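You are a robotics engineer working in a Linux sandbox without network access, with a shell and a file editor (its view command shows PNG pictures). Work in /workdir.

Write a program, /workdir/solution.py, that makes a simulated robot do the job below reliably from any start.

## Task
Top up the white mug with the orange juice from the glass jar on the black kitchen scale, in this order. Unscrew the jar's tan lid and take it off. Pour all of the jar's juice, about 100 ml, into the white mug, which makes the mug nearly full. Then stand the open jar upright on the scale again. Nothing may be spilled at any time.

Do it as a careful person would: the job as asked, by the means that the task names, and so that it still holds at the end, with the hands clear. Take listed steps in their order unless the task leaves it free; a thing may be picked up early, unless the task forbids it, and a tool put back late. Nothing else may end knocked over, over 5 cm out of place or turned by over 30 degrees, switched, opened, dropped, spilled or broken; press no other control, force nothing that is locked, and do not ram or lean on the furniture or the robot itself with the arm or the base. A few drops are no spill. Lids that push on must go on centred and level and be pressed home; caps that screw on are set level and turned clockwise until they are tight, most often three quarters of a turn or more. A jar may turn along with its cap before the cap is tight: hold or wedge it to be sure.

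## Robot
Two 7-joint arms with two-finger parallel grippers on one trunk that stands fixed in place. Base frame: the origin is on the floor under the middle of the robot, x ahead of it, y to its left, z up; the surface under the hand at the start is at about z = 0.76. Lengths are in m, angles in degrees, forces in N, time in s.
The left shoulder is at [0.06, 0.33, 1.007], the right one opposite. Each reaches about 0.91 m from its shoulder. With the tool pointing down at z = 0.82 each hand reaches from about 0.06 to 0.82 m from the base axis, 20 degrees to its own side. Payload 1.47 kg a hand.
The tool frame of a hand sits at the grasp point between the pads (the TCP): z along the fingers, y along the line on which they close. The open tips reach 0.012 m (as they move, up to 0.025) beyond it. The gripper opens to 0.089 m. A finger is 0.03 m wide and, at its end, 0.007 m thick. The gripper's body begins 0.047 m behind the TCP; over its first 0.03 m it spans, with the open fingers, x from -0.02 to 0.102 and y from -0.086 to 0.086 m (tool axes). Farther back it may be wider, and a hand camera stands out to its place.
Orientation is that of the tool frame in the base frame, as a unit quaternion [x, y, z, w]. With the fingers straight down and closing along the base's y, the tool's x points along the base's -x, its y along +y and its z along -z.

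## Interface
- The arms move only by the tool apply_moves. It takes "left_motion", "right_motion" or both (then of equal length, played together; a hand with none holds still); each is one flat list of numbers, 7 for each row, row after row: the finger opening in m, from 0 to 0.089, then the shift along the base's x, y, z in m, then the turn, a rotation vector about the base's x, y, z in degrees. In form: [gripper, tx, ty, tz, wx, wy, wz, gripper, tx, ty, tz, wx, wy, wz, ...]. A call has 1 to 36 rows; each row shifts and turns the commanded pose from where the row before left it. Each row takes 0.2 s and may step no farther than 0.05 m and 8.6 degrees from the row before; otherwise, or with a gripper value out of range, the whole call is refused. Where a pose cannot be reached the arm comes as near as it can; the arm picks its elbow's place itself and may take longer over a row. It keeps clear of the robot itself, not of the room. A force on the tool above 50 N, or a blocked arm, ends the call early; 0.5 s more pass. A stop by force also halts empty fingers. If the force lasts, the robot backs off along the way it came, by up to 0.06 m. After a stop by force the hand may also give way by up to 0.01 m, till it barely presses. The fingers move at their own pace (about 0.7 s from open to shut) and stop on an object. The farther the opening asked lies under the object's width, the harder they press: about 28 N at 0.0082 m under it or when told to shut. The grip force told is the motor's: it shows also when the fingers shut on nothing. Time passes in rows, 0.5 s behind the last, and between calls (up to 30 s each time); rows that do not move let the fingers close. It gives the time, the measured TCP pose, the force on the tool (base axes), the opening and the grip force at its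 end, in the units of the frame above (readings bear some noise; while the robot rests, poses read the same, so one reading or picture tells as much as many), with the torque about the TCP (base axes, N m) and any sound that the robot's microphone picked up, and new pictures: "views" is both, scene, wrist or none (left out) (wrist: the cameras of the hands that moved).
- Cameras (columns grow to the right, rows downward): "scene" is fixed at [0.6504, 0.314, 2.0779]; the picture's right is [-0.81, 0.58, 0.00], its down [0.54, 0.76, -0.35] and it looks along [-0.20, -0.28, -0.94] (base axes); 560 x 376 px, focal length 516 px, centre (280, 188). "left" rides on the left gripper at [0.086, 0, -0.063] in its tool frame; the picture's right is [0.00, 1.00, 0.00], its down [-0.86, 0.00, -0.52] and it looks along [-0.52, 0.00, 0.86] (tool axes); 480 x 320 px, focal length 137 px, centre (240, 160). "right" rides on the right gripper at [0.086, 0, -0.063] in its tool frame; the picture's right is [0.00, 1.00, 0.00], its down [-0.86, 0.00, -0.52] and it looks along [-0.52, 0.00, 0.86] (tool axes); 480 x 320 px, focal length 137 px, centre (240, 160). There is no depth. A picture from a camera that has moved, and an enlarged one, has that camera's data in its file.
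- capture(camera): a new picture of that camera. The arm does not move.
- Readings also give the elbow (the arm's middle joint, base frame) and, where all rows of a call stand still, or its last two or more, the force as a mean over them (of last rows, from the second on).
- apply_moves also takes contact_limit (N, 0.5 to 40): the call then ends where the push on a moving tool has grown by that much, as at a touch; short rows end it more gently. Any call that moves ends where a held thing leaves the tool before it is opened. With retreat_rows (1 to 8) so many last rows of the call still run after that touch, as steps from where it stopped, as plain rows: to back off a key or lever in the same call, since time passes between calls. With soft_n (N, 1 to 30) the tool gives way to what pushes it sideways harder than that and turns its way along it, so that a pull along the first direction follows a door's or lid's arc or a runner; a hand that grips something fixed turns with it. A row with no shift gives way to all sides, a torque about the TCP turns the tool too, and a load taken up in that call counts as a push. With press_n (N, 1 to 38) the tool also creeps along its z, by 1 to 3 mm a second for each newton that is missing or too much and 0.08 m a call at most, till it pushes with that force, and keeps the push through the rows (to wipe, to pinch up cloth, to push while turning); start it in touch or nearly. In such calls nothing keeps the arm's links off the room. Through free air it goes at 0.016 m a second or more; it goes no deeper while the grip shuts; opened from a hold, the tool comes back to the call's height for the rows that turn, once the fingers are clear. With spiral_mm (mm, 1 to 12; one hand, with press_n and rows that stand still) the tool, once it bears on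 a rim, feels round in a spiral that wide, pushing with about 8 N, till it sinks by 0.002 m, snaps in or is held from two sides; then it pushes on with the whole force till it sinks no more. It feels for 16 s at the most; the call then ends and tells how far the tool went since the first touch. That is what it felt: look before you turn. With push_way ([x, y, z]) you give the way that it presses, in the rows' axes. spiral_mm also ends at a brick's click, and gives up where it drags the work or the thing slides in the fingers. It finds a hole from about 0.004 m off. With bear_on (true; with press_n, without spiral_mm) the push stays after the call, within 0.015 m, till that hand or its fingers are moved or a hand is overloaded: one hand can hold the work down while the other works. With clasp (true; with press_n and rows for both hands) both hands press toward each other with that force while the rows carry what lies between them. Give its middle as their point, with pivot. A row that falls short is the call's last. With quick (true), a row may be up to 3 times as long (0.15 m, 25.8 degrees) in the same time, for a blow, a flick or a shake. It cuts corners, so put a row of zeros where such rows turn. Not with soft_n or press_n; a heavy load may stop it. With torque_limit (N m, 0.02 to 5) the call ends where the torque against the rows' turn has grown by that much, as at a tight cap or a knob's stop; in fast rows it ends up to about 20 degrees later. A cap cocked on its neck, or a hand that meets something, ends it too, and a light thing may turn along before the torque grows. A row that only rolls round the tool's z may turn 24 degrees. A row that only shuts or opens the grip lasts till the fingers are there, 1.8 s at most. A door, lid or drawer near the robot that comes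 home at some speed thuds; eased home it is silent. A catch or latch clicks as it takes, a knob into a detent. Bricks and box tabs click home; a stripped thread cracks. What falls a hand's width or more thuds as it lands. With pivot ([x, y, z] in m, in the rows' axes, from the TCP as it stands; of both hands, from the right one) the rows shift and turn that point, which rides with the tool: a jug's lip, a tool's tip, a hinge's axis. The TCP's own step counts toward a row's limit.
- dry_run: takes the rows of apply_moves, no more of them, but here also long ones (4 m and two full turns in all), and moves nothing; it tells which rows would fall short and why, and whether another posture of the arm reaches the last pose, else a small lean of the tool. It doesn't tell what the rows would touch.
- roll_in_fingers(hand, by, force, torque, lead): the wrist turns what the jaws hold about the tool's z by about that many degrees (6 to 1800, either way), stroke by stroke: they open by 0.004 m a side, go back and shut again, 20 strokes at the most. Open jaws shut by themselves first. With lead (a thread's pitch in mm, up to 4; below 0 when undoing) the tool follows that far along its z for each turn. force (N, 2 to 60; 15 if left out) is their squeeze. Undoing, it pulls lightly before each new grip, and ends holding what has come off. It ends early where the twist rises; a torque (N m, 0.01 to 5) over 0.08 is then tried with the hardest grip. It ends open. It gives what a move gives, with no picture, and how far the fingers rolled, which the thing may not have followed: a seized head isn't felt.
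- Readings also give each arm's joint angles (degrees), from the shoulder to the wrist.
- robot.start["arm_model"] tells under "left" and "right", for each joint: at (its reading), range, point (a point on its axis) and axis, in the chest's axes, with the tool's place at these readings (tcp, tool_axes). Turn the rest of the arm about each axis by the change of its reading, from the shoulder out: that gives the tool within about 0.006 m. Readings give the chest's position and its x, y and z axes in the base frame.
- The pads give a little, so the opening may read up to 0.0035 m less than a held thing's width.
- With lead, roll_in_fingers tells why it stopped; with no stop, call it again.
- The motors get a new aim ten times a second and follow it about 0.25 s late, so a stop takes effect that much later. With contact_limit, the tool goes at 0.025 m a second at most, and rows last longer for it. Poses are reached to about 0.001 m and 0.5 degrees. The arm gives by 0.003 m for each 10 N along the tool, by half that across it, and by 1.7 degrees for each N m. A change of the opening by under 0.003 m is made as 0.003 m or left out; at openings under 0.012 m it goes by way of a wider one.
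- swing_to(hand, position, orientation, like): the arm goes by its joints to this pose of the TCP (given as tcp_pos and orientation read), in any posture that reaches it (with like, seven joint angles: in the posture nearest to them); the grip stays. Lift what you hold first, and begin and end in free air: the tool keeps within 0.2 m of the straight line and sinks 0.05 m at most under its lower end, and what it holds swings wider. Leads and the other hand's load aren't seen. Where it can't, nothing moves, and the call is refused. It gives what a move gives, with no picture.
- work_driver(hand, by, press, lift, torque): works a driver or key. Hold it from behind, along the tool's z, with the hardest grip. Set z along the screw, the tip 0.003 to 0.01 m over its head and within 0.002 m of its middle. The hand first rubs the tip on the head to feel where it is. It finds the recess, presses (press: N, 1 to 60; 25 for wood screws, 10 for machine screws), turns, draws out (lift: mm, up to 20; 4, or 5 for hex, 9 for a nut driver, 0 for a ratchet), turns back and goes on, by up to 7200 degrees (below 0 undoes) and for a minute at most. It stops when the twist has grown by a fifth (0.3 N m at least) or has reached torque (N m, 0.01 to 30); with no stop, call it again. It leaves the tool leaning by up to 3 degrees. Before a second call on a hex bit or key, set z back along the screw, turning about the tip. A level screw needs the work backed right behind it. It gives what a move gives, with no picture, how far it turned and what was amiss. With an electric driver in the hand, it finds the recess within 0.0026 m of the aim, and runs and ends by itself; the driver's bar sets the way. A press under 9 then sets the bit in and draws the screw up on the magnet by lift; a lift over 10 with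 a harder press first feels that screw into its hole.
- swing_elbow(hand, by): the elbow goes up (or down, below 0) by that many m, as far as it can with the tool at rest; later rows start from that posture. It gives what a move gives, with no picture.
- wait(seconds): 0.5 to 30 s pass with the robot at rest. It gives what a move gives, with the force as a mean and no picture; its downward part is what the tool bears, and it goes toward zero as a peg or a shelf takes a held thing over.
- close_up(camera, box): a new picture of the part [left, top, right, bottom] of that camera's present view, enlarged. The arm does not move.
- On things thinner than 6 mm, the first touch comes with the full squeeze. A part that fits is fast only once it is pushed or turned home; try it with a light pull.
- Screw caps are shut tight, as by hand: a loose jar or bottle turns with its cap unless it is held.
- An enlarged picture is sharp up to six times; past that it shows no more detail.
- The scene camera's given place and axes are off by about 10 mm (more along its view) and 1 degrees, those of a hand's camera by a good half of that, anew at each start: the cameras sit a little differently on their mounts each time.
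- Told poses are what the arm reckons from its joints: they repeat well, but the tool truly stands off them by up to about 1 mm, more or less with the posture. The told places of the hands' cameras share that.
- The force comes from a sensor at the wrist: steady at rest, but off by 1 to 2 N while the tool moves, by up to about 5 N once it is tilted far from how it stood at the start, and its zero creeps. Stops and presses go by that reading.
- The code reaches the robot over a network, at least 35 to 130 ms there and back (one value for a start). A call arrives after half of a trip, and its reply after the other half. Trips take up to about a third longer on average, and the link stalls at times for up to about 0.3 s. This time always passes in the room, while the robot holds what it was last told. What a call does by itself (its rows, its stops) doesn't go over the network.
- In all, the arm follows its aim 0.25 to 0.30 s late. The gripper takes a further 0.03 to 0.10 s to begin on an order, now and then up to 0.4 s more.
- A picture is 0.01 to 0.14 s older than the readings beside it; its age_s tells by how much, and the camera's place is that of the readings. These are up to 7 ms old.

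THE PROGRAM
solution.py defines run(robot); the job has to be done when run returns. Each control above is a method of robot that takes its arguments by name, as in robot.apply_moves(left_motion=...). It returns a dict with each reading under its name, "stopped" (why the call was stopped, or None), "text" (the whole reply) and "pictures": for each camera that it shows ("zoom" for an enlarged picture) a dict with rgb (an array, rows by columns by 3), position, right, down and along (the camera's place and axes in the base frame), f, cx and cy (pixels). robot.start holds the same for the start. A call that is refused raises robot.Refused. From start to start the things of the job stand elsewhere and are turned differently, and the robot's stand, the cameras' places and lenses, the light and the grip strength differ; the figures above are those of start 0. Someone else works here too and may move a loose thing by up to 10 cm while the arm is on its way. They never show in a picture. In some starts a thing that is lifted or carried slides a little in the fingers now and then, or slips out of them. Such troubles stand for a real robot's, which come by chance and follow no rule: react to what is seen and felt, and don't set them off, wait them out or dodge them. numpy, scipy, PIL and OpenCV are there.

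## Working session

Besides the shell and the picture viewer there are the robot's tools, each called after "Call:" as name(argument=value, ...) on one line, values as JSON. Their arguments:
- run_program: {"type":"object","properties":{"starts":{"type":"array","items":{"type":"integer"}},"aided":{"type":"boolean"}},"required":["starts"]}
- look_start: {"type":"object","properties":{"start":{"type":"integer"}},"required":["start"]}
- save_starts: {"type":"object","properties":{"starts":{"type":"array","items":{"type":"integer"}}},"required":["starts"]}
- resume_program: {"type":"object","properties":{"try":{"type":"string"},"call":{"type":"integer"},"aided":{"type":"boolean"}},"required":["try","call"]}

Start 0 reads:
clock: 0.0
left_tcp_pos: [0.3283, 0.2129, 1.1655]
left_orientation: [0.0, 1.0, -0.002, 0.0]
left_wrist_force: [0.0, 0.0, 0.0]
left_torque: [0.0, 0.0, 0.0]
left_width: 0.0888
left_gripper_force: 0.1
left_joint angles: [67.7, -37.9, -25.7, 112.5, -15.7, 102.0, -136.5]
left_elbow: [0.027, 0.471, 1.2671]
right_tcp_pos: [0.3828, -0.0833, 1.1466]
right_orientation: [0.0, 1.0, 0.0, 0.0]
right_wrist_force: [0.0, 0.0, 0.0]
right_torque: [0.0, 0.0, 0.0]
right_width: 0.0888
right_gripper_force: 0.1
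right_joint angles: [41.4, -12.0, -3.4, 100.1, -0.7, 91.9, -142.0]
right_elbow: [0.055, -0.339, 1.3041]
chest position: [-0.0001, -0.0001, 1.0069]
chest axes: [[1.0, 0.0, 0.0], [0.0, 1.0, 0.0], [0.0, 0.0, 1.0]]
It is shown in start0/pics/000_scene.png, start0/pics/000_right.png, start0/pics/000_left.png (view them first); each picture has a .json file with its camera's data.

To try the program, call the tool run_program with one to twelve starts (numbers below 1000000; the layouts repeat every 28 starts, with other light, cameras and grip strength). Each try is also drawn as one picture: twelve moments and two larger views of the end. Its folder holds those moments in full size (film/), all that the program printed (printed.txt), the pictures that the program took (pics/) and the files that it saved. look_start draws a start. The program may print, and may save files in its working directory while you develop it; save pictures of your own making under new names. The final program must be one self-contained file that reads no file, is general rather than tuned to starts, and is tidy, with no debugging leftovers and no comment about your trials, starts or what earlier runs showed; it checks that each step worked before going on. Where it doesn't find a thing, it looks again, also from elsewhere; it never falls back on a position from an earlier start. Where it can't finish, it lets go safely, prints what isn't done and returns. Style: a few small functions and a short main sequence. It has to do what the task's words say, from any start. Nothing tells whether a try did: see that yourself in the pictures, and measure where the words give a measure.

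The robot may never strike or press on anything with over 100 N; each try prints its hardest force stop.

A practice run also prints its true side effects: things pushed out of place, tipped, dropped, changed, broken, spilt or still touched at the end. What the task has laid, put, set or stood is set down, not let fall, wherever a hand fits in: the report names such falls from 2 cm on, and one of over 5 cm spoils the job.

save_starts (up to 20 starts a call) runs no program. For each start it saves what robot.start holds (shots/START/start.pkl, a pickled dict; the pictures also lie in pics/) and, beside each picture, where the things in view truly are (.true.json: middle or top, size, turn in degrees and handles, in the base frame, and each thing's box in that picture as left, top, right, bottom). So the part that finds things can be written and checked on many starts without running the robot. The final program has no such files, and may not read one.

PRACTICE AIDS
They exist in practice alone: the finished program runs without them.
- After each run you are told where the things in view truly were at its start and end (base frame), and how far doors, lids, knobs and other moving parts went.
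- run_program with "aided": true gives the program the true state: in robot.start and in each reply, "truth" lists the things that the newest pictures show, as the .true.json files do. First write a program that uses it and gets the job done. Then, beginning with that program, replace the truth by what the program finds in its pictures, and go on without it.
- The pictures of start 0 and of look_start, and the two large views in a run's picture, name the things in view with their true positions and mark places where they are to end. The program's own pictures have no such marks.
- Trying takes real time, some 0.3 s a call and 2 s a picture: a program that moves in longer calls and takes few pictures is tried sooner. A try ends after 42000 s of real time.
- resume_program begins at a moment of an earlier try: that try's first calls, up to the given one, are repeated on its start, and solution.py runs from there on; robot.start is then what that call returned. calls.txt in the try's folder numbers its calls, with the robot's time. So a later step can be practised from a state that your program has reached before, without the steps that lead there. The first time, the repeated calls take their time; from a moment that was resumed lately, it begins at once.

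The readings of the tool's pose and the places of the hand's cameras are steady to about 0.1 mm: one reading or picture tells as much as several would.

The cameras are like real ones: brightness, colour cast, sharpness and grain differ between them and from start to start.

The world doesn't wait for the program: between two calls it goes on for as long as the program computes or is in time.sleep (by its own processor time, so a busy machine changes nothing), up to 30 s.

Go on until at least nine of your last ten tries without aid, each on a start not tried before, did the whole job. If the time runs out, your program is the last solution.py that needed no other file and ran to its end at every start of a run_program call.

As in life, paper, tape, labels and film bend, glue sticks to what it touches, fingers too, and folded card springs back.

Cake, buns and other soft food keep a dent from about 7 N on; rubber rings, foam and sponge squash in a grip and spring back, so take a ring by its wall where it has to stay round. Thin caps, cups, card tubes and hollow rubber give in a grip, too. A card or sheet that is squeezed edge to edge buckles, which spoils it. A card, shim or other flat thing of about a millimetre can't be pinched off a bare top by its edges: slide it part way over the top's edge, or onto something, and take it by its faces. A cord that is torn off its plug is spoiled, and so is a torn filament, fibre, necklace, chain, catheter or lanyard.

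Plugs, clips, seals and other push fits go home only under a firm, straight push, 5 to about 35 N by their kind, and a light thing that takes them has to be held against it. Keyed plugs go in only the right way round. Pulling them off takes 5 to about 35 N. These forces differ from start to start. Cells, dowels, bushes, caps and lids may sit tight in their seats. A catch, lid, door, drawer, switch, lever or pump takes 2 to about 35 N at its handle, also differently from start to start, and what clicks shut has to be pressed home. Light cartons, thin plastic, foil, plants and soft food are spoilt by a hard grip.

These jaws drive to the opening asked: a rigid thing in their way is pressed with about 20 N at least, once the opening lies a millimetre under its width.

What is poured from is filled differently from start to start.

```bash
cd /workdir; ls -laR . | head -50; cat start0/pics/*.json; nproc; python -V
```

```text
.:
total 16
drwxr-xr-x  4 agent agent 4096 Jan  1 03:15 .
drwxr-xr-x 22 root  root  4096 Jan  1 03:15 ..
drwxr-xr-x  2 agent agent 4096 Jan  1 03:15 pics
drwxr-xr-x  3 agent agent 4096 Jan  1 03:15 start0

./pics:
total 8
drwxr-xr-x 2 agent agent 4096 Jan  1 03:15 .
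drwxr-xr-x 4 agent agent 4096 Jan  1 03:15 ..

./start0:
total 12
drwxr-xr-x 3 agent agent 4096 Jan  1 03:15 .
drwxr-xr-x 4 agent agent 4096 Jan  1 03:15 ..
drwxr-xr-x 2 agent agent 4096 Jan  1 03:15 pics

./start0/pics:
total 788
drwxr-xr-x 2 agent agent   4096 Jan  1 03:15 .
drwxr-xr-x 3 agent agent   4096 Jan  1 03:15 ..
-rw-r--r-- 1 agent agent    196 Jan  1  1970 000_left.json
-rw-r--r-- 1 agent agent 239697 Jan  1  1970 000_left.png
-rw-r--r-- 1 agent agent    195 Jan  1  1970 000_right.json
-rw-r--r-- 1 agent agent 202779 Jan  1  1970 000_right.png
-rw-r--r-- 1 agent agent    196 Jan  1  1970 000_scene.json
-rw-r--r-- 1 agent agent 338210 Jan  1  1970 000_scene.png
{"position": [0.2427, 0.2128, 1.2294], "right": [0.0007, 1.0, -0.0029], "down": [0.8553, 0.0009, 0.5181], "along": [0.5181, -0.0028, -0.8553], "f": 137.3, "cx": 240.0, "cy": 160.0, "age_s": 0.017}{"position": [0.2967, -0.083, 1.2096], "right": [0.0003, 1.0, 0.0011], "down": [0.8555, -0.0008, 0.5177], "along": [0.5177, 0.0007, -0.8555], "f": 137.3, "cx": 240.0, "cy": 160.0, "age_s": 0.044}{"position": [0.6504, 0.314, 2.0779], "right": [-0.8141, 0.5807, 0.0], "down": [0.5446, 0.7636, -0.347], "along": [-0.2015, -0.2825, -0.9379], "f": 516.5, "cx": 280.0, "cy": 188.0, "age_s": 0.104}2
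Python 3.13.15
```

View /workdir/start0/pics/000_scene.png

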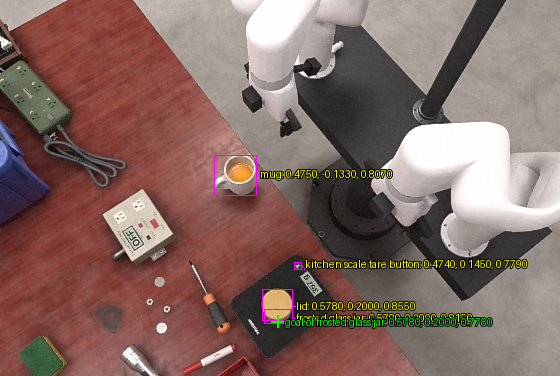

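View /workdir/start0/pics/000_right.png

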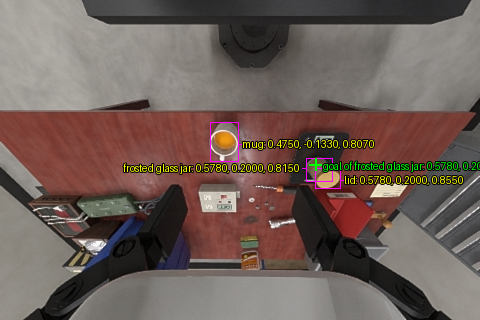

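View /workdir/start0/pics/000_left.png

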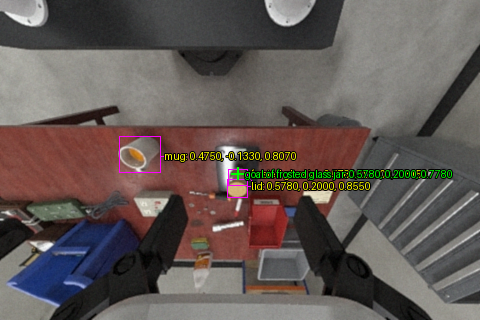

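Call:
save_starts(starts=[0,1,2,3,4,5,6,7,8,9,10,11,12,13,14,15,16,17,18,19])

```text
shots/0: start.pkl, pics/000_scene.true.json, pics/000_right.true.json, pics/000_left.true.json
shots/1: start.pkl, pics/000_scene.true.json, pics/000_right.true.json, pics/000_left.true.json
shots/2: start.pkl, pics/000_scene.true.json, pics/000_right.true.json, pics/000_left.true.json
shots/3: start.pkl, pics/000_scene.true.json, pics/000_right.true.json, pics/000_left.true.json
shots/4: start.pkl, pics/000_scene.true.json, pics/000_right.true.json, pics/000_left.true.json
shots/5: start.pkl, pics/000_scene.true.json, pics/000_right.true.json, pics/000_left.true.json
shots/6: start.pkl, pics/000_scene.true.json, pics/000_right.true.json, pics/000_left.true.json
shots/7: start.pkl, pics/000_scene.true.json, pics/000_right.true.json, pics/000_left.true.json
shots/8: start.pkl, pics/000_scene.true.json, pics/000_right.true.json, pics/000_left.true.json
shots/9: start.pkl, pics/000_scene.true.json, pics/000_right.true.json, pics/000_left.true.json
shots/10: start.pkl, pics/000_scene.true.json, pics/000_right.true.json, pics/000_left.true.json
shots/11: start.pkl, pics/000_scene.true.json, pics/000_right.true.json, pics/000_left.true.json
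shots/12: start.pkl, pics/000_scene.true.json, pics/000_right.true.json, pics/000_left.true.json
shots/13: start.pkl, pics/000_scene.true.json, pics/000_right.true.json, pics/000_left.true.json
shots/14: start.pkl, pics/000_scene.true.json, pics/000_right.true.json, pics/000_left.true.json
shots/15: start.pkl, pics/000_scene.true.json, pics/000_right.true.json, pics/000_left.true.json
shots/16: start.pkl, pics/000_scene.true.json, pics/000_right.true.json, pics/000_left.true.json
shots/17: start.pkl, pics/000_scene.true.json, pics/000_right.true.json, pics/000_left.true.json
shots/18: start.pkl, pics/000_scene.true.json, pics/000_right.true.json, pics/000_left.true.json
shots/19: start.pkl, pics/000_scene.true.json, pics/000_right.true.json, pics/000_left.true.json
```

```bash
cd /workdir; ls -R shots/0; cat shots/0/pics/000_scene.true.json; echo; python -c "
import pickle
s=pickle.load(open('shots/0/start.pkl','rb'))
for k,v in s.items():
    if k=='pictures':
        for c,p in v.items(): print(c,{a:(b if a!='rgb' else b.shape) for a,b in p.items()})
    else: print(k,repr(v))
"
```

```text
shots/0:
pics
start.pkl

shots/0/pics:
000_left.json
000_left.png
000_left.true.json
000_right.json
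000_right.png
000_right.true.json
000_scene.json
000_scene.png
000_scene.true.json
{"time_s": 0.0, "things": [{"name": "frosted glass jar", "centre": [0.578, 0.2, 0.815], "size": [0.07, 0.07, 0.074], "yaw": -90.0, "tilt": 0, "foot_top_z": [0.778, 0.852], "box": [264, 309, 292, 323]}, {"name": "mug", "centre": [0.475, -0.133, 0.807], "size": [0.116, 0.078, 0.095], "yaw": -10.0, "tilt": 0, "foot_top_z": [0.76, 0.855], "handles": [[0.527, -0.143, 0.815]], "box": [214, 155, 256, 195]}, {"name": "kitchen scale pan", "top": [0.578, 0.2, 0.778], "size": [0.146, 0.14], "yaw": -90.0}, {"name": "lid", "centre": [0.578, 0.2, 0.855], "size": [0.07, 0.07, 0.025], "yaw": -90.0, "tilt": 0, "foot_top_z": [0.842, 0.868], "box": [262, 289, 292, 320]}, {"name": "kitchen scale tare button", "centre": [0.474, 0.145, 0.779], "handles": [[0.474, 0.145, 0.781]], "moves": "slides", "axis": [0.0, 0.0, -1.0], "now": -0.0, "shut_open": [0.0, 0.002], "box": [294, 262, 301, 269]}]}
stopped None
text 'clock: 0.0\nleft_tcp_pos: [0.3283, 0.2129, 1.1655]\nleft_orientation: [0.0, 1.0, -0.002, 0.0]\nleft_wrist_force: [0.0, 0.0, 0.0]\nleft_torque: [0.0, 0.0, 0.0]\nleft_width: 0.0888\nleft_gripper_force: 0.1\nleft_joint angles: [67.7, -37.9, -25.7, 112.5, -15.7, 102.0, -136.5]\nleft_elbow: [0.027, 0.471, 1.2671]\nright_tcp_pos: [0.3828, -0.0833, 1.1466]\nright_orientation: [0.0, 1.0, 0.0, 0.0]\nright_wrist_force: [0.0, 0.0, 0.0]\nright_torque: [0.0, 0.0, 0.0]\nright_width: 0.0888\nright_gripper_force: 0.1\nright_joint angles: [41.4, -12.0, -3.4, 100.1, -0.7, 91.9, -142.0]\nright_elbow: [0.055, -0.339, 1.3041]\nchest position: [-0.0001, -0.0001, 1.0069]\nchest axes: [[1.0, 0.0, 0.0], [0.0, 1.0, 0.0], [0.0, 0.0, 1.0]]'
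clock 0.0
left_tcp_pos [0.3283, 0.2129, 1.1655]
left_orientation [0.0, 1.0, -0.002, 0.0]
left_wrist_force [0.0, 0.0, 0.0]
left_torque [0.0, 0.0, 0.0]
left_width 0.0888
left_gripper_force 0.1
left_joint angles [67.7, -37.9, -25.7, 112.5, -15.7, 102.0, -136.5]
left_elbow [0.027, 0.471, 1.2671]
right_tcp_pos [0.3828, -0.0833, 1.1466]
right_orientation [0.0, 1.0, 0.0, 0.0]
right_wrist_force [0.0, 0.0, 0.0]
right_torque [0.0, 0.0, 0.0]
right_width 0.0888
right_gripper_force 0.1
right_joint angles [41.4, -12.0, -3.4, 100.1, -0.7, 91.9, -142.0]
right_elbow [0.055, -0.339, 1.3041]
chest position [-0.0001, -0.0001, 1.0069]
chest axes [[1.0, 0.0, 0.0], [0.0, 1.0, 0.0], [0.0, 0.0, 1.0]]
scene {'position': array([0.6504, 0.314 , 2.0779]), 'right': array([-0.8141,  0.5807,  0.    ]), 'down': array([ 0.5446,  0.7636, -0.347 ]), 'along': array([-0.2015, -0.2825, -0.9379]), 'f': 516.5, 'cx': 280.0, 'cy': 188.0, 'age_s': 0.104, 'rgb': (376, 560, 3)}
right {'position': array([ 0.2967, -0.083 ,  1.2096]), 'right': array([3.0e-04, 1.0e+00, 1.1e-03]), 'down': array([ 8.555e-01, -8.000e-04,  5.177e-01]), 'along': array([ 5.177e-01,  7.000e-04, -8.555e-01]), 'f': 137.3, 'cx': 240.0, 'cy': 160.0, 'age_s': 0.044, 'rgb': (320, 480, 3)}
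left {'position': array([0.2427, 0.2128, 1.2294]), 'right': array([ 7.0e-04,  1.0e+00, -2.9e-03]), 'down': array([0.8553, 0.0009, 0.5181]), 'along': array([ 0.5181, -0.0028, -0.8553]), 'f': 137.3, 'cx': 240.0, 'cy': 160.0, 'age_s': 0.017, 'rgb': (320, 480, 3)}
arm_model {'left': {'at': [67.68, -37.89, -25.7, 112.45, -15.67, 101.97, -136.52], 'range': [[-175.0, 175.0], [-116.0, 118.0], [-175.0, 175.0], [-3.0, 181.0], [-175.0, 175.0], [-95.0, 178.0], [-175.0, 175.0]], 'point': [[0.06, 0.33, 0.0], [0.06, 0.33, 0.0], [-0.0083, 0.4964, 0.2312], [0.0269, 0.4706, 0.2603], [0.2731, 0.2663, 0.4051], [0.2731, 0.2663, 0.4051], [0.3282, 0.2136, 0.3083]], 'axis': [[0.0, 0.0, -1.0], [0.925, 0.3799, 0.0], [0.2333, -0.5681, -0.7892], [0.7035, 0.6589, -0.2663], [-0.7095, 0.6727, -0.21], [0.6884, 0.7253, -0.0024], [-0.0003, 0.0036, 1.0]], 'slides': [False, False, False, False, False, False, False], 'tcp': [0.3283, 0.2131, 0.1585], 'tool_axes': [[-1.0, 0.0003, -0.0003], [0.0003, 1.0, -0.0036], [0.0003, -0.0036, -1.0]]}, 'right': {'at': [41.38, -12.03, -3.39, 100.11, -0.69, 91.88, -141.98], 'range': [[-175.0, 175.0], [-116.0, 118.0], [-175.0, 175.0], [-3.0, 181.0], [-175.0, 175.0], [-95.0, 178.0], [-175.0, 175.0]], 'point': [[0.06, -0.33, 0.0], [0.06, -0.33, 0.0], [0.0142, -0.3704, 0.2866], [0.0547, -0.3388, 0.2975], [0.3229, -0.1302, 0.3863], [0.3229, -0.1302, 0.3863], [0.3828, -0.0833, 0.2893]], 'axis': [[0.0, 0.0, 1.0], [-0.661, 0.7504, 0.0], [-0.1563, -0.1377, 0.9781], [-0.6164, 0.7873, 0.0123], [0.7872, 0.6158, 0.0331], [-0.6162, 0.7876, 0.0004], [0.0, 0.0005, -1.0]], 'slides': [False, False, False, False, False, False, False], 'tcp': [0.3828, -0.0833, 0.1395], 'tool_axes': [[-1.0, -0.0003, 0.0], [-0.0003, 1.0, 0.0005], [0.0, 0.0005, -1.0]]}}
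```

Call:
save_starts(starts=[20,21,22,23,24,25,26,27,28,29,30,31,32,33,34,35,36,37,38,39])

```text
shots/20: start.pkl, pics/000_scene.true.json, pics/000_right.true.json, pics/000_left.true.json
shots/21: start.pkl, pics/000_scene.true.json, pics/000_right.true.json, pics/000_left.true.json
shots/22: start.pkl, pics/000_scene.true.json, pics/000_right.true.json, pics/000_left.true.json
shots/23: start.pkl, pics/000_scene.true.json, pics/000_right.true.json, pics/000_left.true.json
shots/24: start.pkl, pics/000_scene.true.json, pics/000_right.true.json, pics/000_left.true.json
shots/25: start.pkl, pics/000_scene.true.json, pics/000_right.true.json, pics/000_left.true.json
shots/26: start.pkl, pics/000_scene.true.json, pics/000_right.true.json, pics/000_left.true.json
shots/27: start.pkl, pics/000_scene.true.json, pics/000_right.true.json, pics/000_left.true.json
shots/28: start.pkl, pics/000_scene.true.json, pics/000_right.true.json, pics/000_left.true.json
shots/29: start.pkl, pics/000_scene.true.json, pics/000_right.true.json, pics/000_left.true.json
shots/30: start.pkl, pics/000_scene.true.json, pics/000_right.true.json, pics/000_left.true.json
shots/31: start.pkl, pics/000_scene.true.json, pics/000_right.true.json, pics/000_left.true.json
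shots/32: start.pkl, pics/000_scene.true.json, pics/000_right.true.json, pics/000_left.true.json
shots/33: start.pkl, pics/000_scene.true.json, pics/000_right.true.json, pics/000_left.true.json
shots/34: start.pkl, pics/000_scene.true.json, pics/000_right.true.json, pics/000_left.true.json
shots/35: start.pkl, pics/000_scene.true.json, pics/000_right.true.json, pics/000_left.true.json
shots/36: start.pkl, pics/000_scene.true.json, pics/000_right.true.json, pics/000_left.true.json
shots/37: start.pkl, pics/000_scene.true.json, pics/000_right.true.json, pics/000_left.true.json
shots/38: start.pkl, pics/000_scene.true.json, pics/000_right.true.json, pics/000_left.true.json
shots/39: start.pkl, pics/000_scene.true.json, pics/000_right.true.json, pics/000_left.true.json
```

```bash
cd /workdir; mkdir -p dev; cat > dev/truth.py <<'E'
import json,pickle,glob,numpy as np
def truth(s):
    d={}
    for c in ('scene','left','right'):
        for t in json.load(open(f'/workdir/shots/{s}/pics/000_{c}.true.json'))['things']:
            d.setdefault(t['name'],t)
    return d
def start(s): return pickle.load(open(f'/workdir/shots/{s}/start.pkl','rb'))
if __name__=='__main__':
  for s in range(40):
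    d=truth(s); st=start(s)
    print(s,st['left_tcp_pos'],st['right_tcp_pos'],st['chest position'],np.round(st['pictures']['scene']['position'],2),st['pictures']['scene']['f'],st['pictures']['left']['f'])
    for k,t in d.items():
        print('    ',k,t.get('centre',t.get('top')),t.get('size'),t.get('yaw'),t.get('foot_top_z'),t.get('handles',''))
E
python dev/truth.py | head -180
```

```text
0 [0.3283, 0.2129, 1.1655] [0.3828, -0.0833, 1.1466] [-0.0001, -0.0001, 1.0069] [0.65 0.31 2.08] 516.5 137.3
     frosted glass jar [0.578, 0.2, 0.815] [0.07, 0.07, 0.074] -90.0 [0.778, 0.852] 
     mug [0.475, -0.133, 0.807] [0.116, 0.078, 0.095] -10.0 [0.76, 0.855] [[0.527, -0.143, 0.815]]
     kitchen scale pan [0.578, 0.2, 0.778] [0.146, 0.14] -90.0 None 
     lid [0.578, 0.2, 0.855] [0.07, 0.07, 0.025] -90.0 [0.842, 0.868] 
     kitchen scale tare button [0.474, 0.145, 0.779] None None None [[0.474, 0.145, 0.781]]
1 [0.3232, 0.2222, 1.1814] [0.3915, -0.0254, 1.091] [-0.0001, -0.0001, 1.0068] [0.73 0.32 1.73] 381.8 137.3
     frosted glass jar [0.678, 0.25, 0.815] [0.07, 0.07, 0.074] -90.0 [0.778, 0.852] 
     mug [0.555, -0.122, 0.807] [0.116, 0.078, 0.095] 114.0 [0.76, 0.855] [[0.533, -0.073, 0.815]]
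     kitchen scale pan [0.678, 0.25, 0.778] [0.146, 0.14] -90.0 None 
     kitchen scale tare button [0.574, 0.195, 0.779] None None None [[0.574, 0.195, 0.781]]
2 [0.388, 0.2528, 1.1109] [0.3819, -0.0871, 1.1761] [0.0, 0.0001, 1.0071] [0.6  0.16 1.74] 465.6 137.3
     frosted glass jar [0.678, 0.15, 0.815] [0.07, 0.07, 0.074] -90.0 [0.778, 0.852] 
     mug [0.667, -0.176, 0.807] [0.116, 0.078, 0.095] -143.0 [0.76, 0.855] [[0.624, -0.208, 0.815]]
     kitchen scale pan [0.678, 0.15, 0.778] [0.146, 0.14] -90.0 None 
     lid [0.678, 0.15, 0.855] [0.07, 0.07, 0.025] -90.0 [0.842, 0.868] 
     kitchen scale tare button [0.574, 0.095, 0.779] None None None [[0.574, 0.095, 0.781]]
     kitchen scale [0.66, 0.15, 0.769] [0.17, 0.22, 0.018] -90.0 [0.76, 0.778] 
3 [0.4677, 0.4266, 1.1436] [0.3189, -0.0285, 1.1715] [0.0001, -0.0002, 1.0071] [0.68 0.27 1.77] 484.4 137.3
     frosted glass jar [0.678, 0.2, 0.815] [0.07, 0.07, 0.074] -90.0 [0.778, 0.852] 
     mug [0.607, 0.037, 0.807] [0.116, 0.078, 0.095] 85.0 [0.76, 0.855] [[0.611, 0.09, 0.815]]
     kitchen scale pan [0.678, 0.2, 0.778] [0.146, 0.14] -90.0 None 
     lid [0.678, 0.2, 0.855] [0.07, 0.07, 0.025] -90.0 [0.842, 0.868] 
4 [0.3619, 0.1487, 1.1228] [0.3659, -0.1402, 1.1348] [0.0, 0.0001, 1.007] [0.6  0.01 1.73] 516.5 137.3
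     frosted glass jar [0.578, 0.1, 0.815] [0.07, 0.07, 0.074] -90.0 [0.778, 0.852] 
     mug [0.545, -0.226, 0.807] [0.116, 0.078, 0.095] -127.0 [0.76, 0.855] [[0.513, -0.269, 0.815]]
     kitchen scale pan [0.578, 0.1, 0.778] [0.146, 0.14] -90.0 None 
     lid [0.578, 0.1, 0.855] [0.07, 0.07, 0.025] -90.0 [0.842, 0.868] 
     kitchen scale tare button [0.474, 0.045, 0.779] None None None [[0.474, 0.045, 0.781]]
     kitchen scale [0.56, 0.1, 0.769] [0.17, 0.22, 0.018] -90.0 [0.76, 0.778] 
5 [0.3415, 0.1913, 1.1707] [0.3797, -0.0977, 1.1362] [-0.0, -0.0001, 1.007] [0.65 0.25 1.72] 442.6 137.3
     frosted glass jar [0.728, 0.2, 0.815] [0.07, 0.07, 0.074] -90.0 [0.778, 0.852] 
     mug [0.725, -0.044, 0.807] [0.116, 0.078, 0.095] 79.0 [0.76, 0.855] [[0.735, 0.009, 0.815]]
     kitchen scale pan [0.728, 0.2, 0.778] [0.146, 0.14] -90.0 None 
6 [0.3632, 0.1476, 1.1621] [0.3671, -0.1357, 1.1846] [0.0002, 0.0001, 1.007] [0.67 0.07 2.15] 516.5 137.3
     frosted glass jar [0.778, 0.1, 0.815] [0.07, 0.07, 0.074] -90.0 [0.778, 0.852] 
     mug [0.783, -0.285, 0.807] [0.116, 0.078, 0.095] -126.0 [0.76, 0.855] [[0.752, -0.328, 0.815]]
     kitchen scale pan [0.778, 0.1, 0.778] [0.146, 0.14] -90.0 None 
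7 [0.3688, 0.1328, 1.1506] [0.3619, -0.1493, 1.191] [-0.0002, -0.0001, 1.0071] [0.61 0.09 1.72] 516.5 137.3
     frosted glass jar [0.678, 0.05, 0.815] [0.07, 0.07, 0.074] -90.0 [0.778, 0.852] 
     mug [0.694, -0.176, 0.807] [0.116, 0.078, 0.095] 126.0 [0.76, 0.855] [[0.663, -0.132, 0.815]]
     kitchen scale pan [0.678, 0.05, 0.778] [0.146, 0.14] -90.0 None 
     lid [0.678, 0.05, 0.855] [0.07, 0.07, 0.025] -90.0 [0.842, 0.868] 
     kitchen scale tare button [0.574, -0.005, 0.779] None None None [[0.574, -0.005, 0.781]]
8 [0.346, 0.1816, 1.1528] [0.3817, -0.0869, 1.1466] [-0.0, 0.0001, 1.0071] [0.54 0.08 2.12] 516.5 137.3
     frosted glass jar [0.628, 0.15, 0.815] [0.07, 0.07, 0.074] -90.0 [0.778, 0.852] 
     mug [0.52, -0.229, 0.807] [0.116, 0.078, 0.095] 65.0 [0.76, 0.855] [[0.542, -0.18, 0.815]]
     kitchen scale pan [0.628, 0.15, 0.778] [0.146, 0.14] -90.0 None 
     lid [0.628, 0.15, 0.855] [0.07, 0.07, 0.025] -90.0 [0.842, 0.868] 
     kitchen scale tare button [0.524, 0.095, 0.779] None None None [[0.524, 0.095, 0.781]]
9 [0.3656, 0.1409, 1.158] [0.3669, -0.1364, 1.1606] [0.0001, -0.0, 1.007] [0.73 0.12 2.09] 516.5 137.3
     frosted glass jar [0.628, 0.1, 0.815] [0.07, 0.07, 0.074] -90.0 [0.778, 0.852] 
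     mug [0.57, -0.321, 0.807] [0.116, 0.078, 0.095] -102.0 [0.76, 0.855] [[0.559, -0.373, 0.815]]
     kitchen scale pan [0.628, 0.1, 0.778] [0.146, 0.14] -90.0 None 
     lid [0.628, 0.1, 0.855] [0.07, 0.07, 0.025] -90.0 [0.842, 0.868] 
     kitchen scale tare button [0.524, 0.045, 0.779] None None None [[0.524, 0.045, 0.781]]
10 [0.3564, 0.1628, 1.1789] [0.3638, -0.1443, 1.1565] [-0.0, -0.0002, 1.0072] [0.58 0.05 1.8 ] 419.7 137.3
     frosted glass jar [0.628, 0.15, 0.815] [0.07, 0.07, 0.074] -90.0 [0.778, 0.852] 
     mug [0.665, -0.309, 0.807] [0.116, 0.078, 0.095] -132.0 [0.76, 0.855] [[0.629, -0.349, 0.815]]
     kitchen scale pan [0.628, 0.15, 0.778] [0.146, 0.14] -90.0 None 
     lid [0.628, 0.15, 0.855] [0.07, 0.07, 0.025] -90.0 [0.842, 0.868] 
     kitchen scale tare button [0.524, 0.095, 0.779] None None None [[0.524, 0.095, 0.781]]
11 [0.3007, 0.2507, 1.1636] [0.3884, -0.0491, 1.1841] [0.0, 0.0001, 1.0071] [0.58 0.3  2.09] 516.5 137.3
     frosted glass jar [0.578, 0.25, 0.815] [0.07, 0.07, 0.074] -90.0 [0.778, 0.852] 
     mug [0.458, -0.03, 0.807] [0.116, 0.078, 0.095] 148.0 [0.76, 0.855] [[0.412, -0.001, 0.815]]
     kitchen scale pan [0.578, 0.25, 0.778] [0.146, 0.14] -90.0 None 
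     lid [0.578, 0.25, 0.855] [0.07, 0.07, 0.025] -90.0 [0.842, 0.868] 
     kitchen scale tare button [0.474, 0.195, 0.779] None None None [[0.474, 0.195, 0.781]]
12 [0.3332, 0.205, 1.1551] [0.3701, -0.1292, 1.1396] [0.0001, -0.0, 1.0071] [0.58 0.03 2.1 ] 516.5 137.3
     frosted glass jar [0.628, 0.15, 0.815] [0.07, 0.07, 0.074] -90.0 [0.778, 0.852] 
     mug [0.548, -0.182, 0.807] [0.116, 0.078, 0.095] -46.0 [0.76, 0.855] [[0.586, -0.22, 0.815]]
     kitchen scale pan [0.628, 0.15, 0.778] [0.146, 0.14] -90.0 None 
     lid [0.628, 0.15, 0.855] [0.07, 0.07, 0.025] -90.0 [0.842, 0.868] 
     kitchen scale tare button [0.524, 0.095, 0.779] None None None [[0.524, 0.095, 0.781]]
13 [0.3475, 0.3056, 1.1021] [0.32, 0.0116, 1.178] [0.0001, -0.0, 1.0069] [ 0.69 -0.38  1.42] 516.5 137.3
     frosted glass jar [0.578, 0.25, 0.815] [0.07, 0.07, 0.074] -90.0 [0.778, 0.852] 
     mug [0.486, 0.082, 0.807] [0.116, 0.078, 0.095] -125.0 [0.76, 0.855] [[0.455, 0.039, 0.815]]
     kitchen scale pan [0.578, 0.25, 0.778] [0.146, 0.14] -90.0 None 
     lid [0.578, 0.25, 0.855] [0.07, 0.07, 0.025] -90.0 [0.842, 0.868] 
     kitchen scale [0.56, 0.25, 0.769] [0.17, 0.22, 0.018] -90.0 [0.76, 0.778] 
14 [0.381, 0.2628, 1.1208] [0.3853, -0.0709, 1.1944] [-0.0001, -0.0001, 1.0071] [0.64 0.13 1.74] 489.8 137.3
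     frosted glass jar [0.678, 0.15, 0.815] [0.07, 0.07, 0.074] -90.0 [0.778, 0.852] 
     mug [0.613, -0.116, 0.807] [0.116, 0.078, 0.095] 48.0 [0.76, 0.855] [[0.649, -0.076, 0.815]]
     kitchen scale pan [0.678, 0.15, 0.778] [0.146, 0.14] -90.0 None 
     lid [0.678, 0.15, 0.855] [0.07, 0.07, 0.025] -90.0 [0.842, 0.868] 
     kitchen scale tare button [0.574, 0.095, 0.779] None None None [[0.574, 0.095, 0.781]]
15 [0.3495, 0.1766, 1.1198] [0.3793, -0.0978, 1.1087] [0.0001, -0.0001, 1.0068] [0.6  0.2  1.72] 424.1 137.3
     frosted glass jar [0.678, 0.15, 0.815] [0.07, 0.07, 0.074] -90.0 [0.778, 0.852] 
     mug [0.634, -0.201, 0.807] [0.116, 0.078, 0.095] -140.0 [0.76, 0.855] [[0.593, -0.236, 0.815]]
     kitchen scale pan [0.678, 0.15, 0.778] [0.146, 0.14] -90.0 None 
     kitchen scale tare button [0.574, 0.095, 0.779] None None None [[0.574, 0.095, 0.781]]
     lid [0.678, 0.15, 0.855] [0.07, 0.07, 0.025] -90.0 [0.842, 0.868] 
16 [0.359, 0.1558, 1.0893] [0.3748, -0.1141, 1.15] [0.0002, 0.0, 1.0069] [0.58 0.1  1.71] 516.5 137.3
     frosted glass jar [0.678, 0.1, 0.815] [0.07, 0.07, 0.074] -90.0 [0.778, 0.852] 
     mug [0.668, -0.106, 0.807] [0.116, 0.078, 0.095] 7.0 [0.76, 0.855] [[0.721, -0.1, 0.815]]
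     kitchen scale pan [0.678, 0.1, 0.778] [0.146, 0.14] -90.0 None 
     kitchen scale tare button [0.574, 0.045, 0.779] None None None [[0.574, 0.045, 0.781]]
     lid [0.678, 0.1, 0.855] [0.07, 0.07, 0.025] -90.0 [0.842, 0.868] 
     kitchen scale [0.66, 0.1, 0.769] [0.17, 0.22, 0.018] -90.0 [0.76, 0.778] 
17 [0.42, 0.2677, 1.1105] [0.3857, -0.0698, 1.1314] [-0.0001, -0.0001, 1.007] [0.74 0.19 1.71] 475.1 137.3
     frosted glass jar [0.678, 0.15, 0.815] [0.07, 0.07, 0.074] -90.0 [0.778, 0.852] 
     mug [0.681, -0.128, 0.807] [0.116, 0.078, 0.095] -67.0 [0.76, 0.855] [[0.702, -0.177, 0.815]]
     kitchen scale pan [0.678, 0.15, 0.778] [0.146, 0.14] -90.0 None 
     lid [0.678, 0.15, 0.855] [0.07, 0.07, 0.025] -90.0 [0.842, 0.868] 
     kitchen scale tare button [0.574, 0.095, 0.779] None None None [[0.574, 0.095, 0.781]]
     kitchen scale [0.66, 0.15, 0.769] [0.17, 0.22, 0.018] -90.0 [0.76, 0.778] 
18 [0.4076, 0.219, 1.0955] [0.3646, -0.1422, 1.1675] [-0.0002, -0.0001, 1.0068] [0.78 0.08 1.72] 426.9 137.3
     frosted glass jar [0.728, 0.1, 0.815] [0.07, 0.07, 0.074] -90.0 [0.778, 0.852] 
     mug [0.668, -0.105, 0.807] [0.116, 0.078, 0.095] -50.0 [0.76, 0.855] [[0.703, -0.146, 0.815]]
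     kitchen scale pan [0.728, 0.1, 0.778] [0.146, 0.14] -90.0 None 
     lid [0.728, 0.1, 0.855] [0.07, 0.07, 0.025] -90.0 [0.842, 0.868] 
     kitchen scale tare button [0.624, 0.045, 0.779] None None None [[0.624, 0.045, 0.781]]
19 [0.3914, 0.246, 1.1108] [0.3815, -0.0881, 1.1837] [-0.0, 0.0001, 1.0071] [0.65 0.06 1.73] 516.5 137.3
     frosted glass jar [0.628, 0.15, 0.815] [0.07, 0.07, 0.074] -90.0 [0.778, 0.852] 
     mug [0.599, -0.152, 0.807] [0.116, 0.078, 0.095] 43.0 [0.76, 0.855] [[0.638, -0.115, 0.815]]
     kitchen scale pan [0.628, 0.15, 0.778] [0.146, 0.14] -90.0 None 
     lid [0.628, 0.15, 0.855] [0.07, 0.07, 0.025] -90.0 [0.842, 0.868] 
     kitchen scale tare button [0.524, 0.095, 0.779] None None None [[0.524, 0.095, 0.781]]
     kitchen scale [0.61, 0.15, 0.769] [0.17, 0.22, 0.018] -90.0 [0.76, 0.778] 
20 [0.3116, 0.2376, 1.1895] [0.3795, -0.0968, 1.1045] [-0.0001, -0.0001, 1.0069] [0.71 0.19 1.73] 483.4 137.3
     frosted glass jar [0.678, 0.2, 0.815] [0.07, 0.07, 0.074] -90.0 [0.778, 0.852] 
     mug [0.561, -0.052, 0.807] [0.116, 0.078, 0.095] -24.0 [0.76, 0.855] [[0.61, -0.074, 0.815]]
     kitchen scale pan [0.678, 0.2, 0.778] [0.146, 0.14] -90.0 None 
     kitchen scale tare button [0.574, 0.145, 0.779] None None None [[0.574, 0.145, 0.781]]
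21 [0.3959, 0.2399, 1.1143] [0.3193, -0.0294, 1.1707] [-0.0001, -0.0002, 1.007] [0.68 0.18 1.71] 425.4 137.3
     frosted glass jar [0.628, 0.2, 0.815] [0.07, 0.07, 0.074] -90.0 [0.778, 0.852] 
     mug [0.54, -0.08, 0.807] [0.116, 0.078, 0.095] -130.0 [0.76, 0.855] [[0.505, -0.121, 0.815]]
     kitchen scale pan [0.628, 0.2, 0.778] [0.146, 0.14] -90.0 None 
     lid [0.628, 0.2, 0.855] [0.07, 0.07, 0.025] -90.0 [0.842, 0.868] 
     kitchen scale tare button [0.524, 0.145, 0.779] None None None [[0.524, 0.145, 0.781]]
     kitchen scale [0.61, 0.2, 0.769] [0.17, 0.22, 0.018] -90.0 [0.76, 0.778] 
22 [0.3621, 0.151, 1.1246] [0.3781, -0.1011, 1.1782] [0.0, 0.0001, 1.007] [ 0.7  -0.63  1.35] 495.3 137.3
     frosted glass jar [0.678, 0.1, 0.815] [0.07, 0.07, 0.074] -90.0 [0.778, 0.852] 
     mug [0.603, -0.149, 0.807] [0.116, 0.078, 0.095] -175.0 [0.76, 0.855] [[0.55, -0.153, 0.815]]
     kitchen scale pan [0.678, 0.1, 0.778] [0.146, 0.14] -90.0 None 
     lid [0.678, 0.1, 0.855] [0.07, 0.07, 0.025] -90.0 [0.842, 0.868] 
     kitchen scale tare button [0.574, 0.045, 0.779] None None None [[0.574, 0.045, 0.781]]
23 [0.3559, 0.1628, 1.1604] [0.3559, -0.1624, 1.1738] [0.0, 0.0, 1.0069] [0.68 0.17 1.74] 450.3 137.3
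     frosted glass jar [0.678, 0.1, 0.815] [0.07, 0.07, 0.074] -90.0 [0.778, 0.852] 
     mug [0.725, -0.269, 0.807] [0.116, 0.078, 0.095] -75.0 [0.76, 0.855] [[0.739, -0.321, 0.815]]
     kitchen scale pan [0.678, 0.1, 0.778] [0.146, 0.14] -90.0 None 
     lid [0.678, 0.1, 0.855] [0.07, 0.07, 0.025] -90.0 [0.842, 0.868] 
24 [0.3495, 0.1762, 1.1432] [0.3833, -0.0833, 1.1437] [-0.0, -0.0001, 1.007] [0.78 0.21 1.69] 409.2 137.3
     frosted glass jar [0.728, 0.15, 0.815] [0.07, 0.07, 0.074] -90.0 [0.778, 0.852] 
     mug [0.675, -0.156, 0.807] [0.116, 0.078, 0.095] 76.0 [0.76, 0.855] [[0.688, -0.104, 0.815]]
     kitchen scale pan [0.728, 0.15, 0.778] [0.146, 0.14] -90.0 None 
25 [0.3355, 0.2022, 1.145] [0.3712, -0.123, 1.1837] [-0.0, 0.0, 1.007] [0.63 0.06 1.73] 479.0 137.3
     frosted glass jar [0.678, 0.15, 0.815] [0.07, 0.07, 0.074] -90.0 [0.778, 0.852] 
     mug [0.597, -0.091, 0.807] [0.116, 0.078, 0.095] 64.0 [0.76, 0.855] [[0.621, -0.043, 0.815]]
     kitchen scale pan [0.678, 0.15, 0.778] [0.146, 0.14] -90.0 None 
     kitchen scale tare button [0.574, 0.095, 0.779] None None None [[0.574, 0.095, 0.781]]
26 [0.3702, 0.1277, 1.0939] [0.3571, -0.1612, 1.0951] [-0.0, 0.0, 1.0071] [0.74 0.11 1.72] 494.4 137.3
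     frosted glass jar [0.778, 0.05, 0.815] [0.07, 0.07, 0.074] -90.0 [0.778, 0.852] 
     mug [0.77, -0.135, 0.807] [0.116, 0.078, 0.095] -109.0 [0.76, 0.855] [[0.753, -0.186, 0.815]]
     kitchen scale pan [0.778, 0.05, 0.778] [0.146, 0.14] -90.0 None 
27 [0.343, 0.1893, 1.1338] [0.3777, -0.1025, 1.1926] [0.0001, -0.0001, 1.0071] [0.74 0.18 1.74] 412.7 137.3
     frosted glass jar [0.728, 0.2, 0.815] [0.07, 0.07, 0.074] -90.0 [0.778, 0.852] 
     mug [0.725, -0.158, 0.807] [0.116, 0.078, 0.095] 108.0 [0.76, 0.855] [[0.708, -0.107, 0.815]]
     kitchen scale pan [0.728, 0.2, 0.778] [0.146, 0.14] -90.0 None 
28 [0.3248, 0.2194, 1.1648] [0.381, -0.0878, 1.1279] [0.0001, 0.0, 1.007] [0.49 0.25 1.75] 406.3 137.3
     frosted glass jar [0.578, 0.2, 0.815] [0.07, 0.07, 0.074] -90.0 [0.778, 0.852] 
     mug [0.475, -0.133, 0.807] [0.116, 0.078, 0.095] -10.0 [0.76, 0.855] [[0.527, -0.143, 0.815]]
     kitchen scale pan [0.578, 0.2, 0.778] [0.146, 0.14] -90.0 None 
     lid [0.578, 0.2, 0.855] [0.07, 0.07, 0.025] -90.0 [0.842, 0.868] 
     kitchen scale tare button [0.474, 0.145, 0.779] None None None [[0.474, 0.145, 0.781]]
29 [0.3785, 0.2665, 1.0881] [0.3898, -0.0388, 1.1929] [-0.0, -0.0001, 1.007] [0.67 0.27 1.76] 465.5 137.3
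     frosted glass jar [0.678, 0.25, 0.815] [0.07, 0.07, 0.074] -90.0 [0.778, 0.852] 
     mug [0.555, -0.122, 0.807] [0.116, 0.078, 0.095] 114.0 [0.76, 0.855] [[0.533, -0.073, 0.815]]
     kitchen scale pan [0.678, 0.25, 0.778] [0.146, 0.14] -90.0 None 
     kitchen scale tare button [0.574, 0.195, 0.779] None None None [[0.574, 0.195, 0.781]]
     lid [0.678, 0.25, 0.855] [0.07, 0.07, 0.025] -90.0 [0.842, 0.868] 
     kitchen scale [0.66, 0.25, 0.769] [0.17, 0.22, 0.018] -90.0 [0.76, 0.778] 
30 [0.3557, 0.1634, 1.1277] [0.3839, -0.0771, 1.1731] [0.0002, -0.0, 1.0069] [0.67 0.2  1.72] 435.1 137.3
     frosted glass jar [0.678, 0.15, 0.815] [0.07, 0.07, 0.074] -90.0 [0.778, 0.852] 
     mug [0.667, -0.176, 0.807] [0.116, 0.078, 0.095] -143.0 [0.76, 0.855] [[0.624, -0.208, 0.815]]
     kitchen scale pan [0.678, 0.15, 0.778] [0.146, 0.14] -90.0 None 
     kitchen scale tare button [0.574, 0.095, 0.779] None None None [[0.574, 0.095, 0.781]]
     lid [0.678, 0.15, 0.855] [0.07, 0.07, 0.025] -90.0 [0.842, 0.868] 
31 [0.3766, 0.2698, 1.1334] [0.3184, -0.0337, 1.1506] [0.0, -0.0001, 1.0068] [0.69 0.12 1.72] 455.8 137.3
     frosted glass jar [0.678, 0.2, 0.815] [0.07, 0.07, 0.074] -90.0 [0.778, 0.852] Exception ignored on flushing sys.stdout:
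BrokenPipeError: [Errno 32] Broken pipe
```

```bash
cd /workdir; cat > dev/mont.py <<'E'
import sys,cv2,numpy as np
from truth import *
def mont(ims,n):
    h=max(i.shape[0] for i in ims); w=max(i.shape[1] for i in ims)
    out=np.zeros((h*((len(ims)+n-1)//n),w*n,3),np.uint8)
    for k,i in enumerate(ims): out[k//n*h:k//n*h+i.shape[0],k%n*w:k%n*w+i.shape[1]]=i
    return out
if __name__=='__main__':
  for a in range(0,36,12):
    ims=[]
    for s in range(a,a+12):
        im=start(s)['pictures']['scene']['rgb'][:,:,::-1].copy()
        cv2.putText(im,str(s),(5,25),0,0.9,(0,255,255),2); ims.append(im)
    cv2.imwrite(f'/workdir/dev/scene{a}.png',mont(ims,3))
E
cd dev; python mont.py
```

```text
(no output)
```

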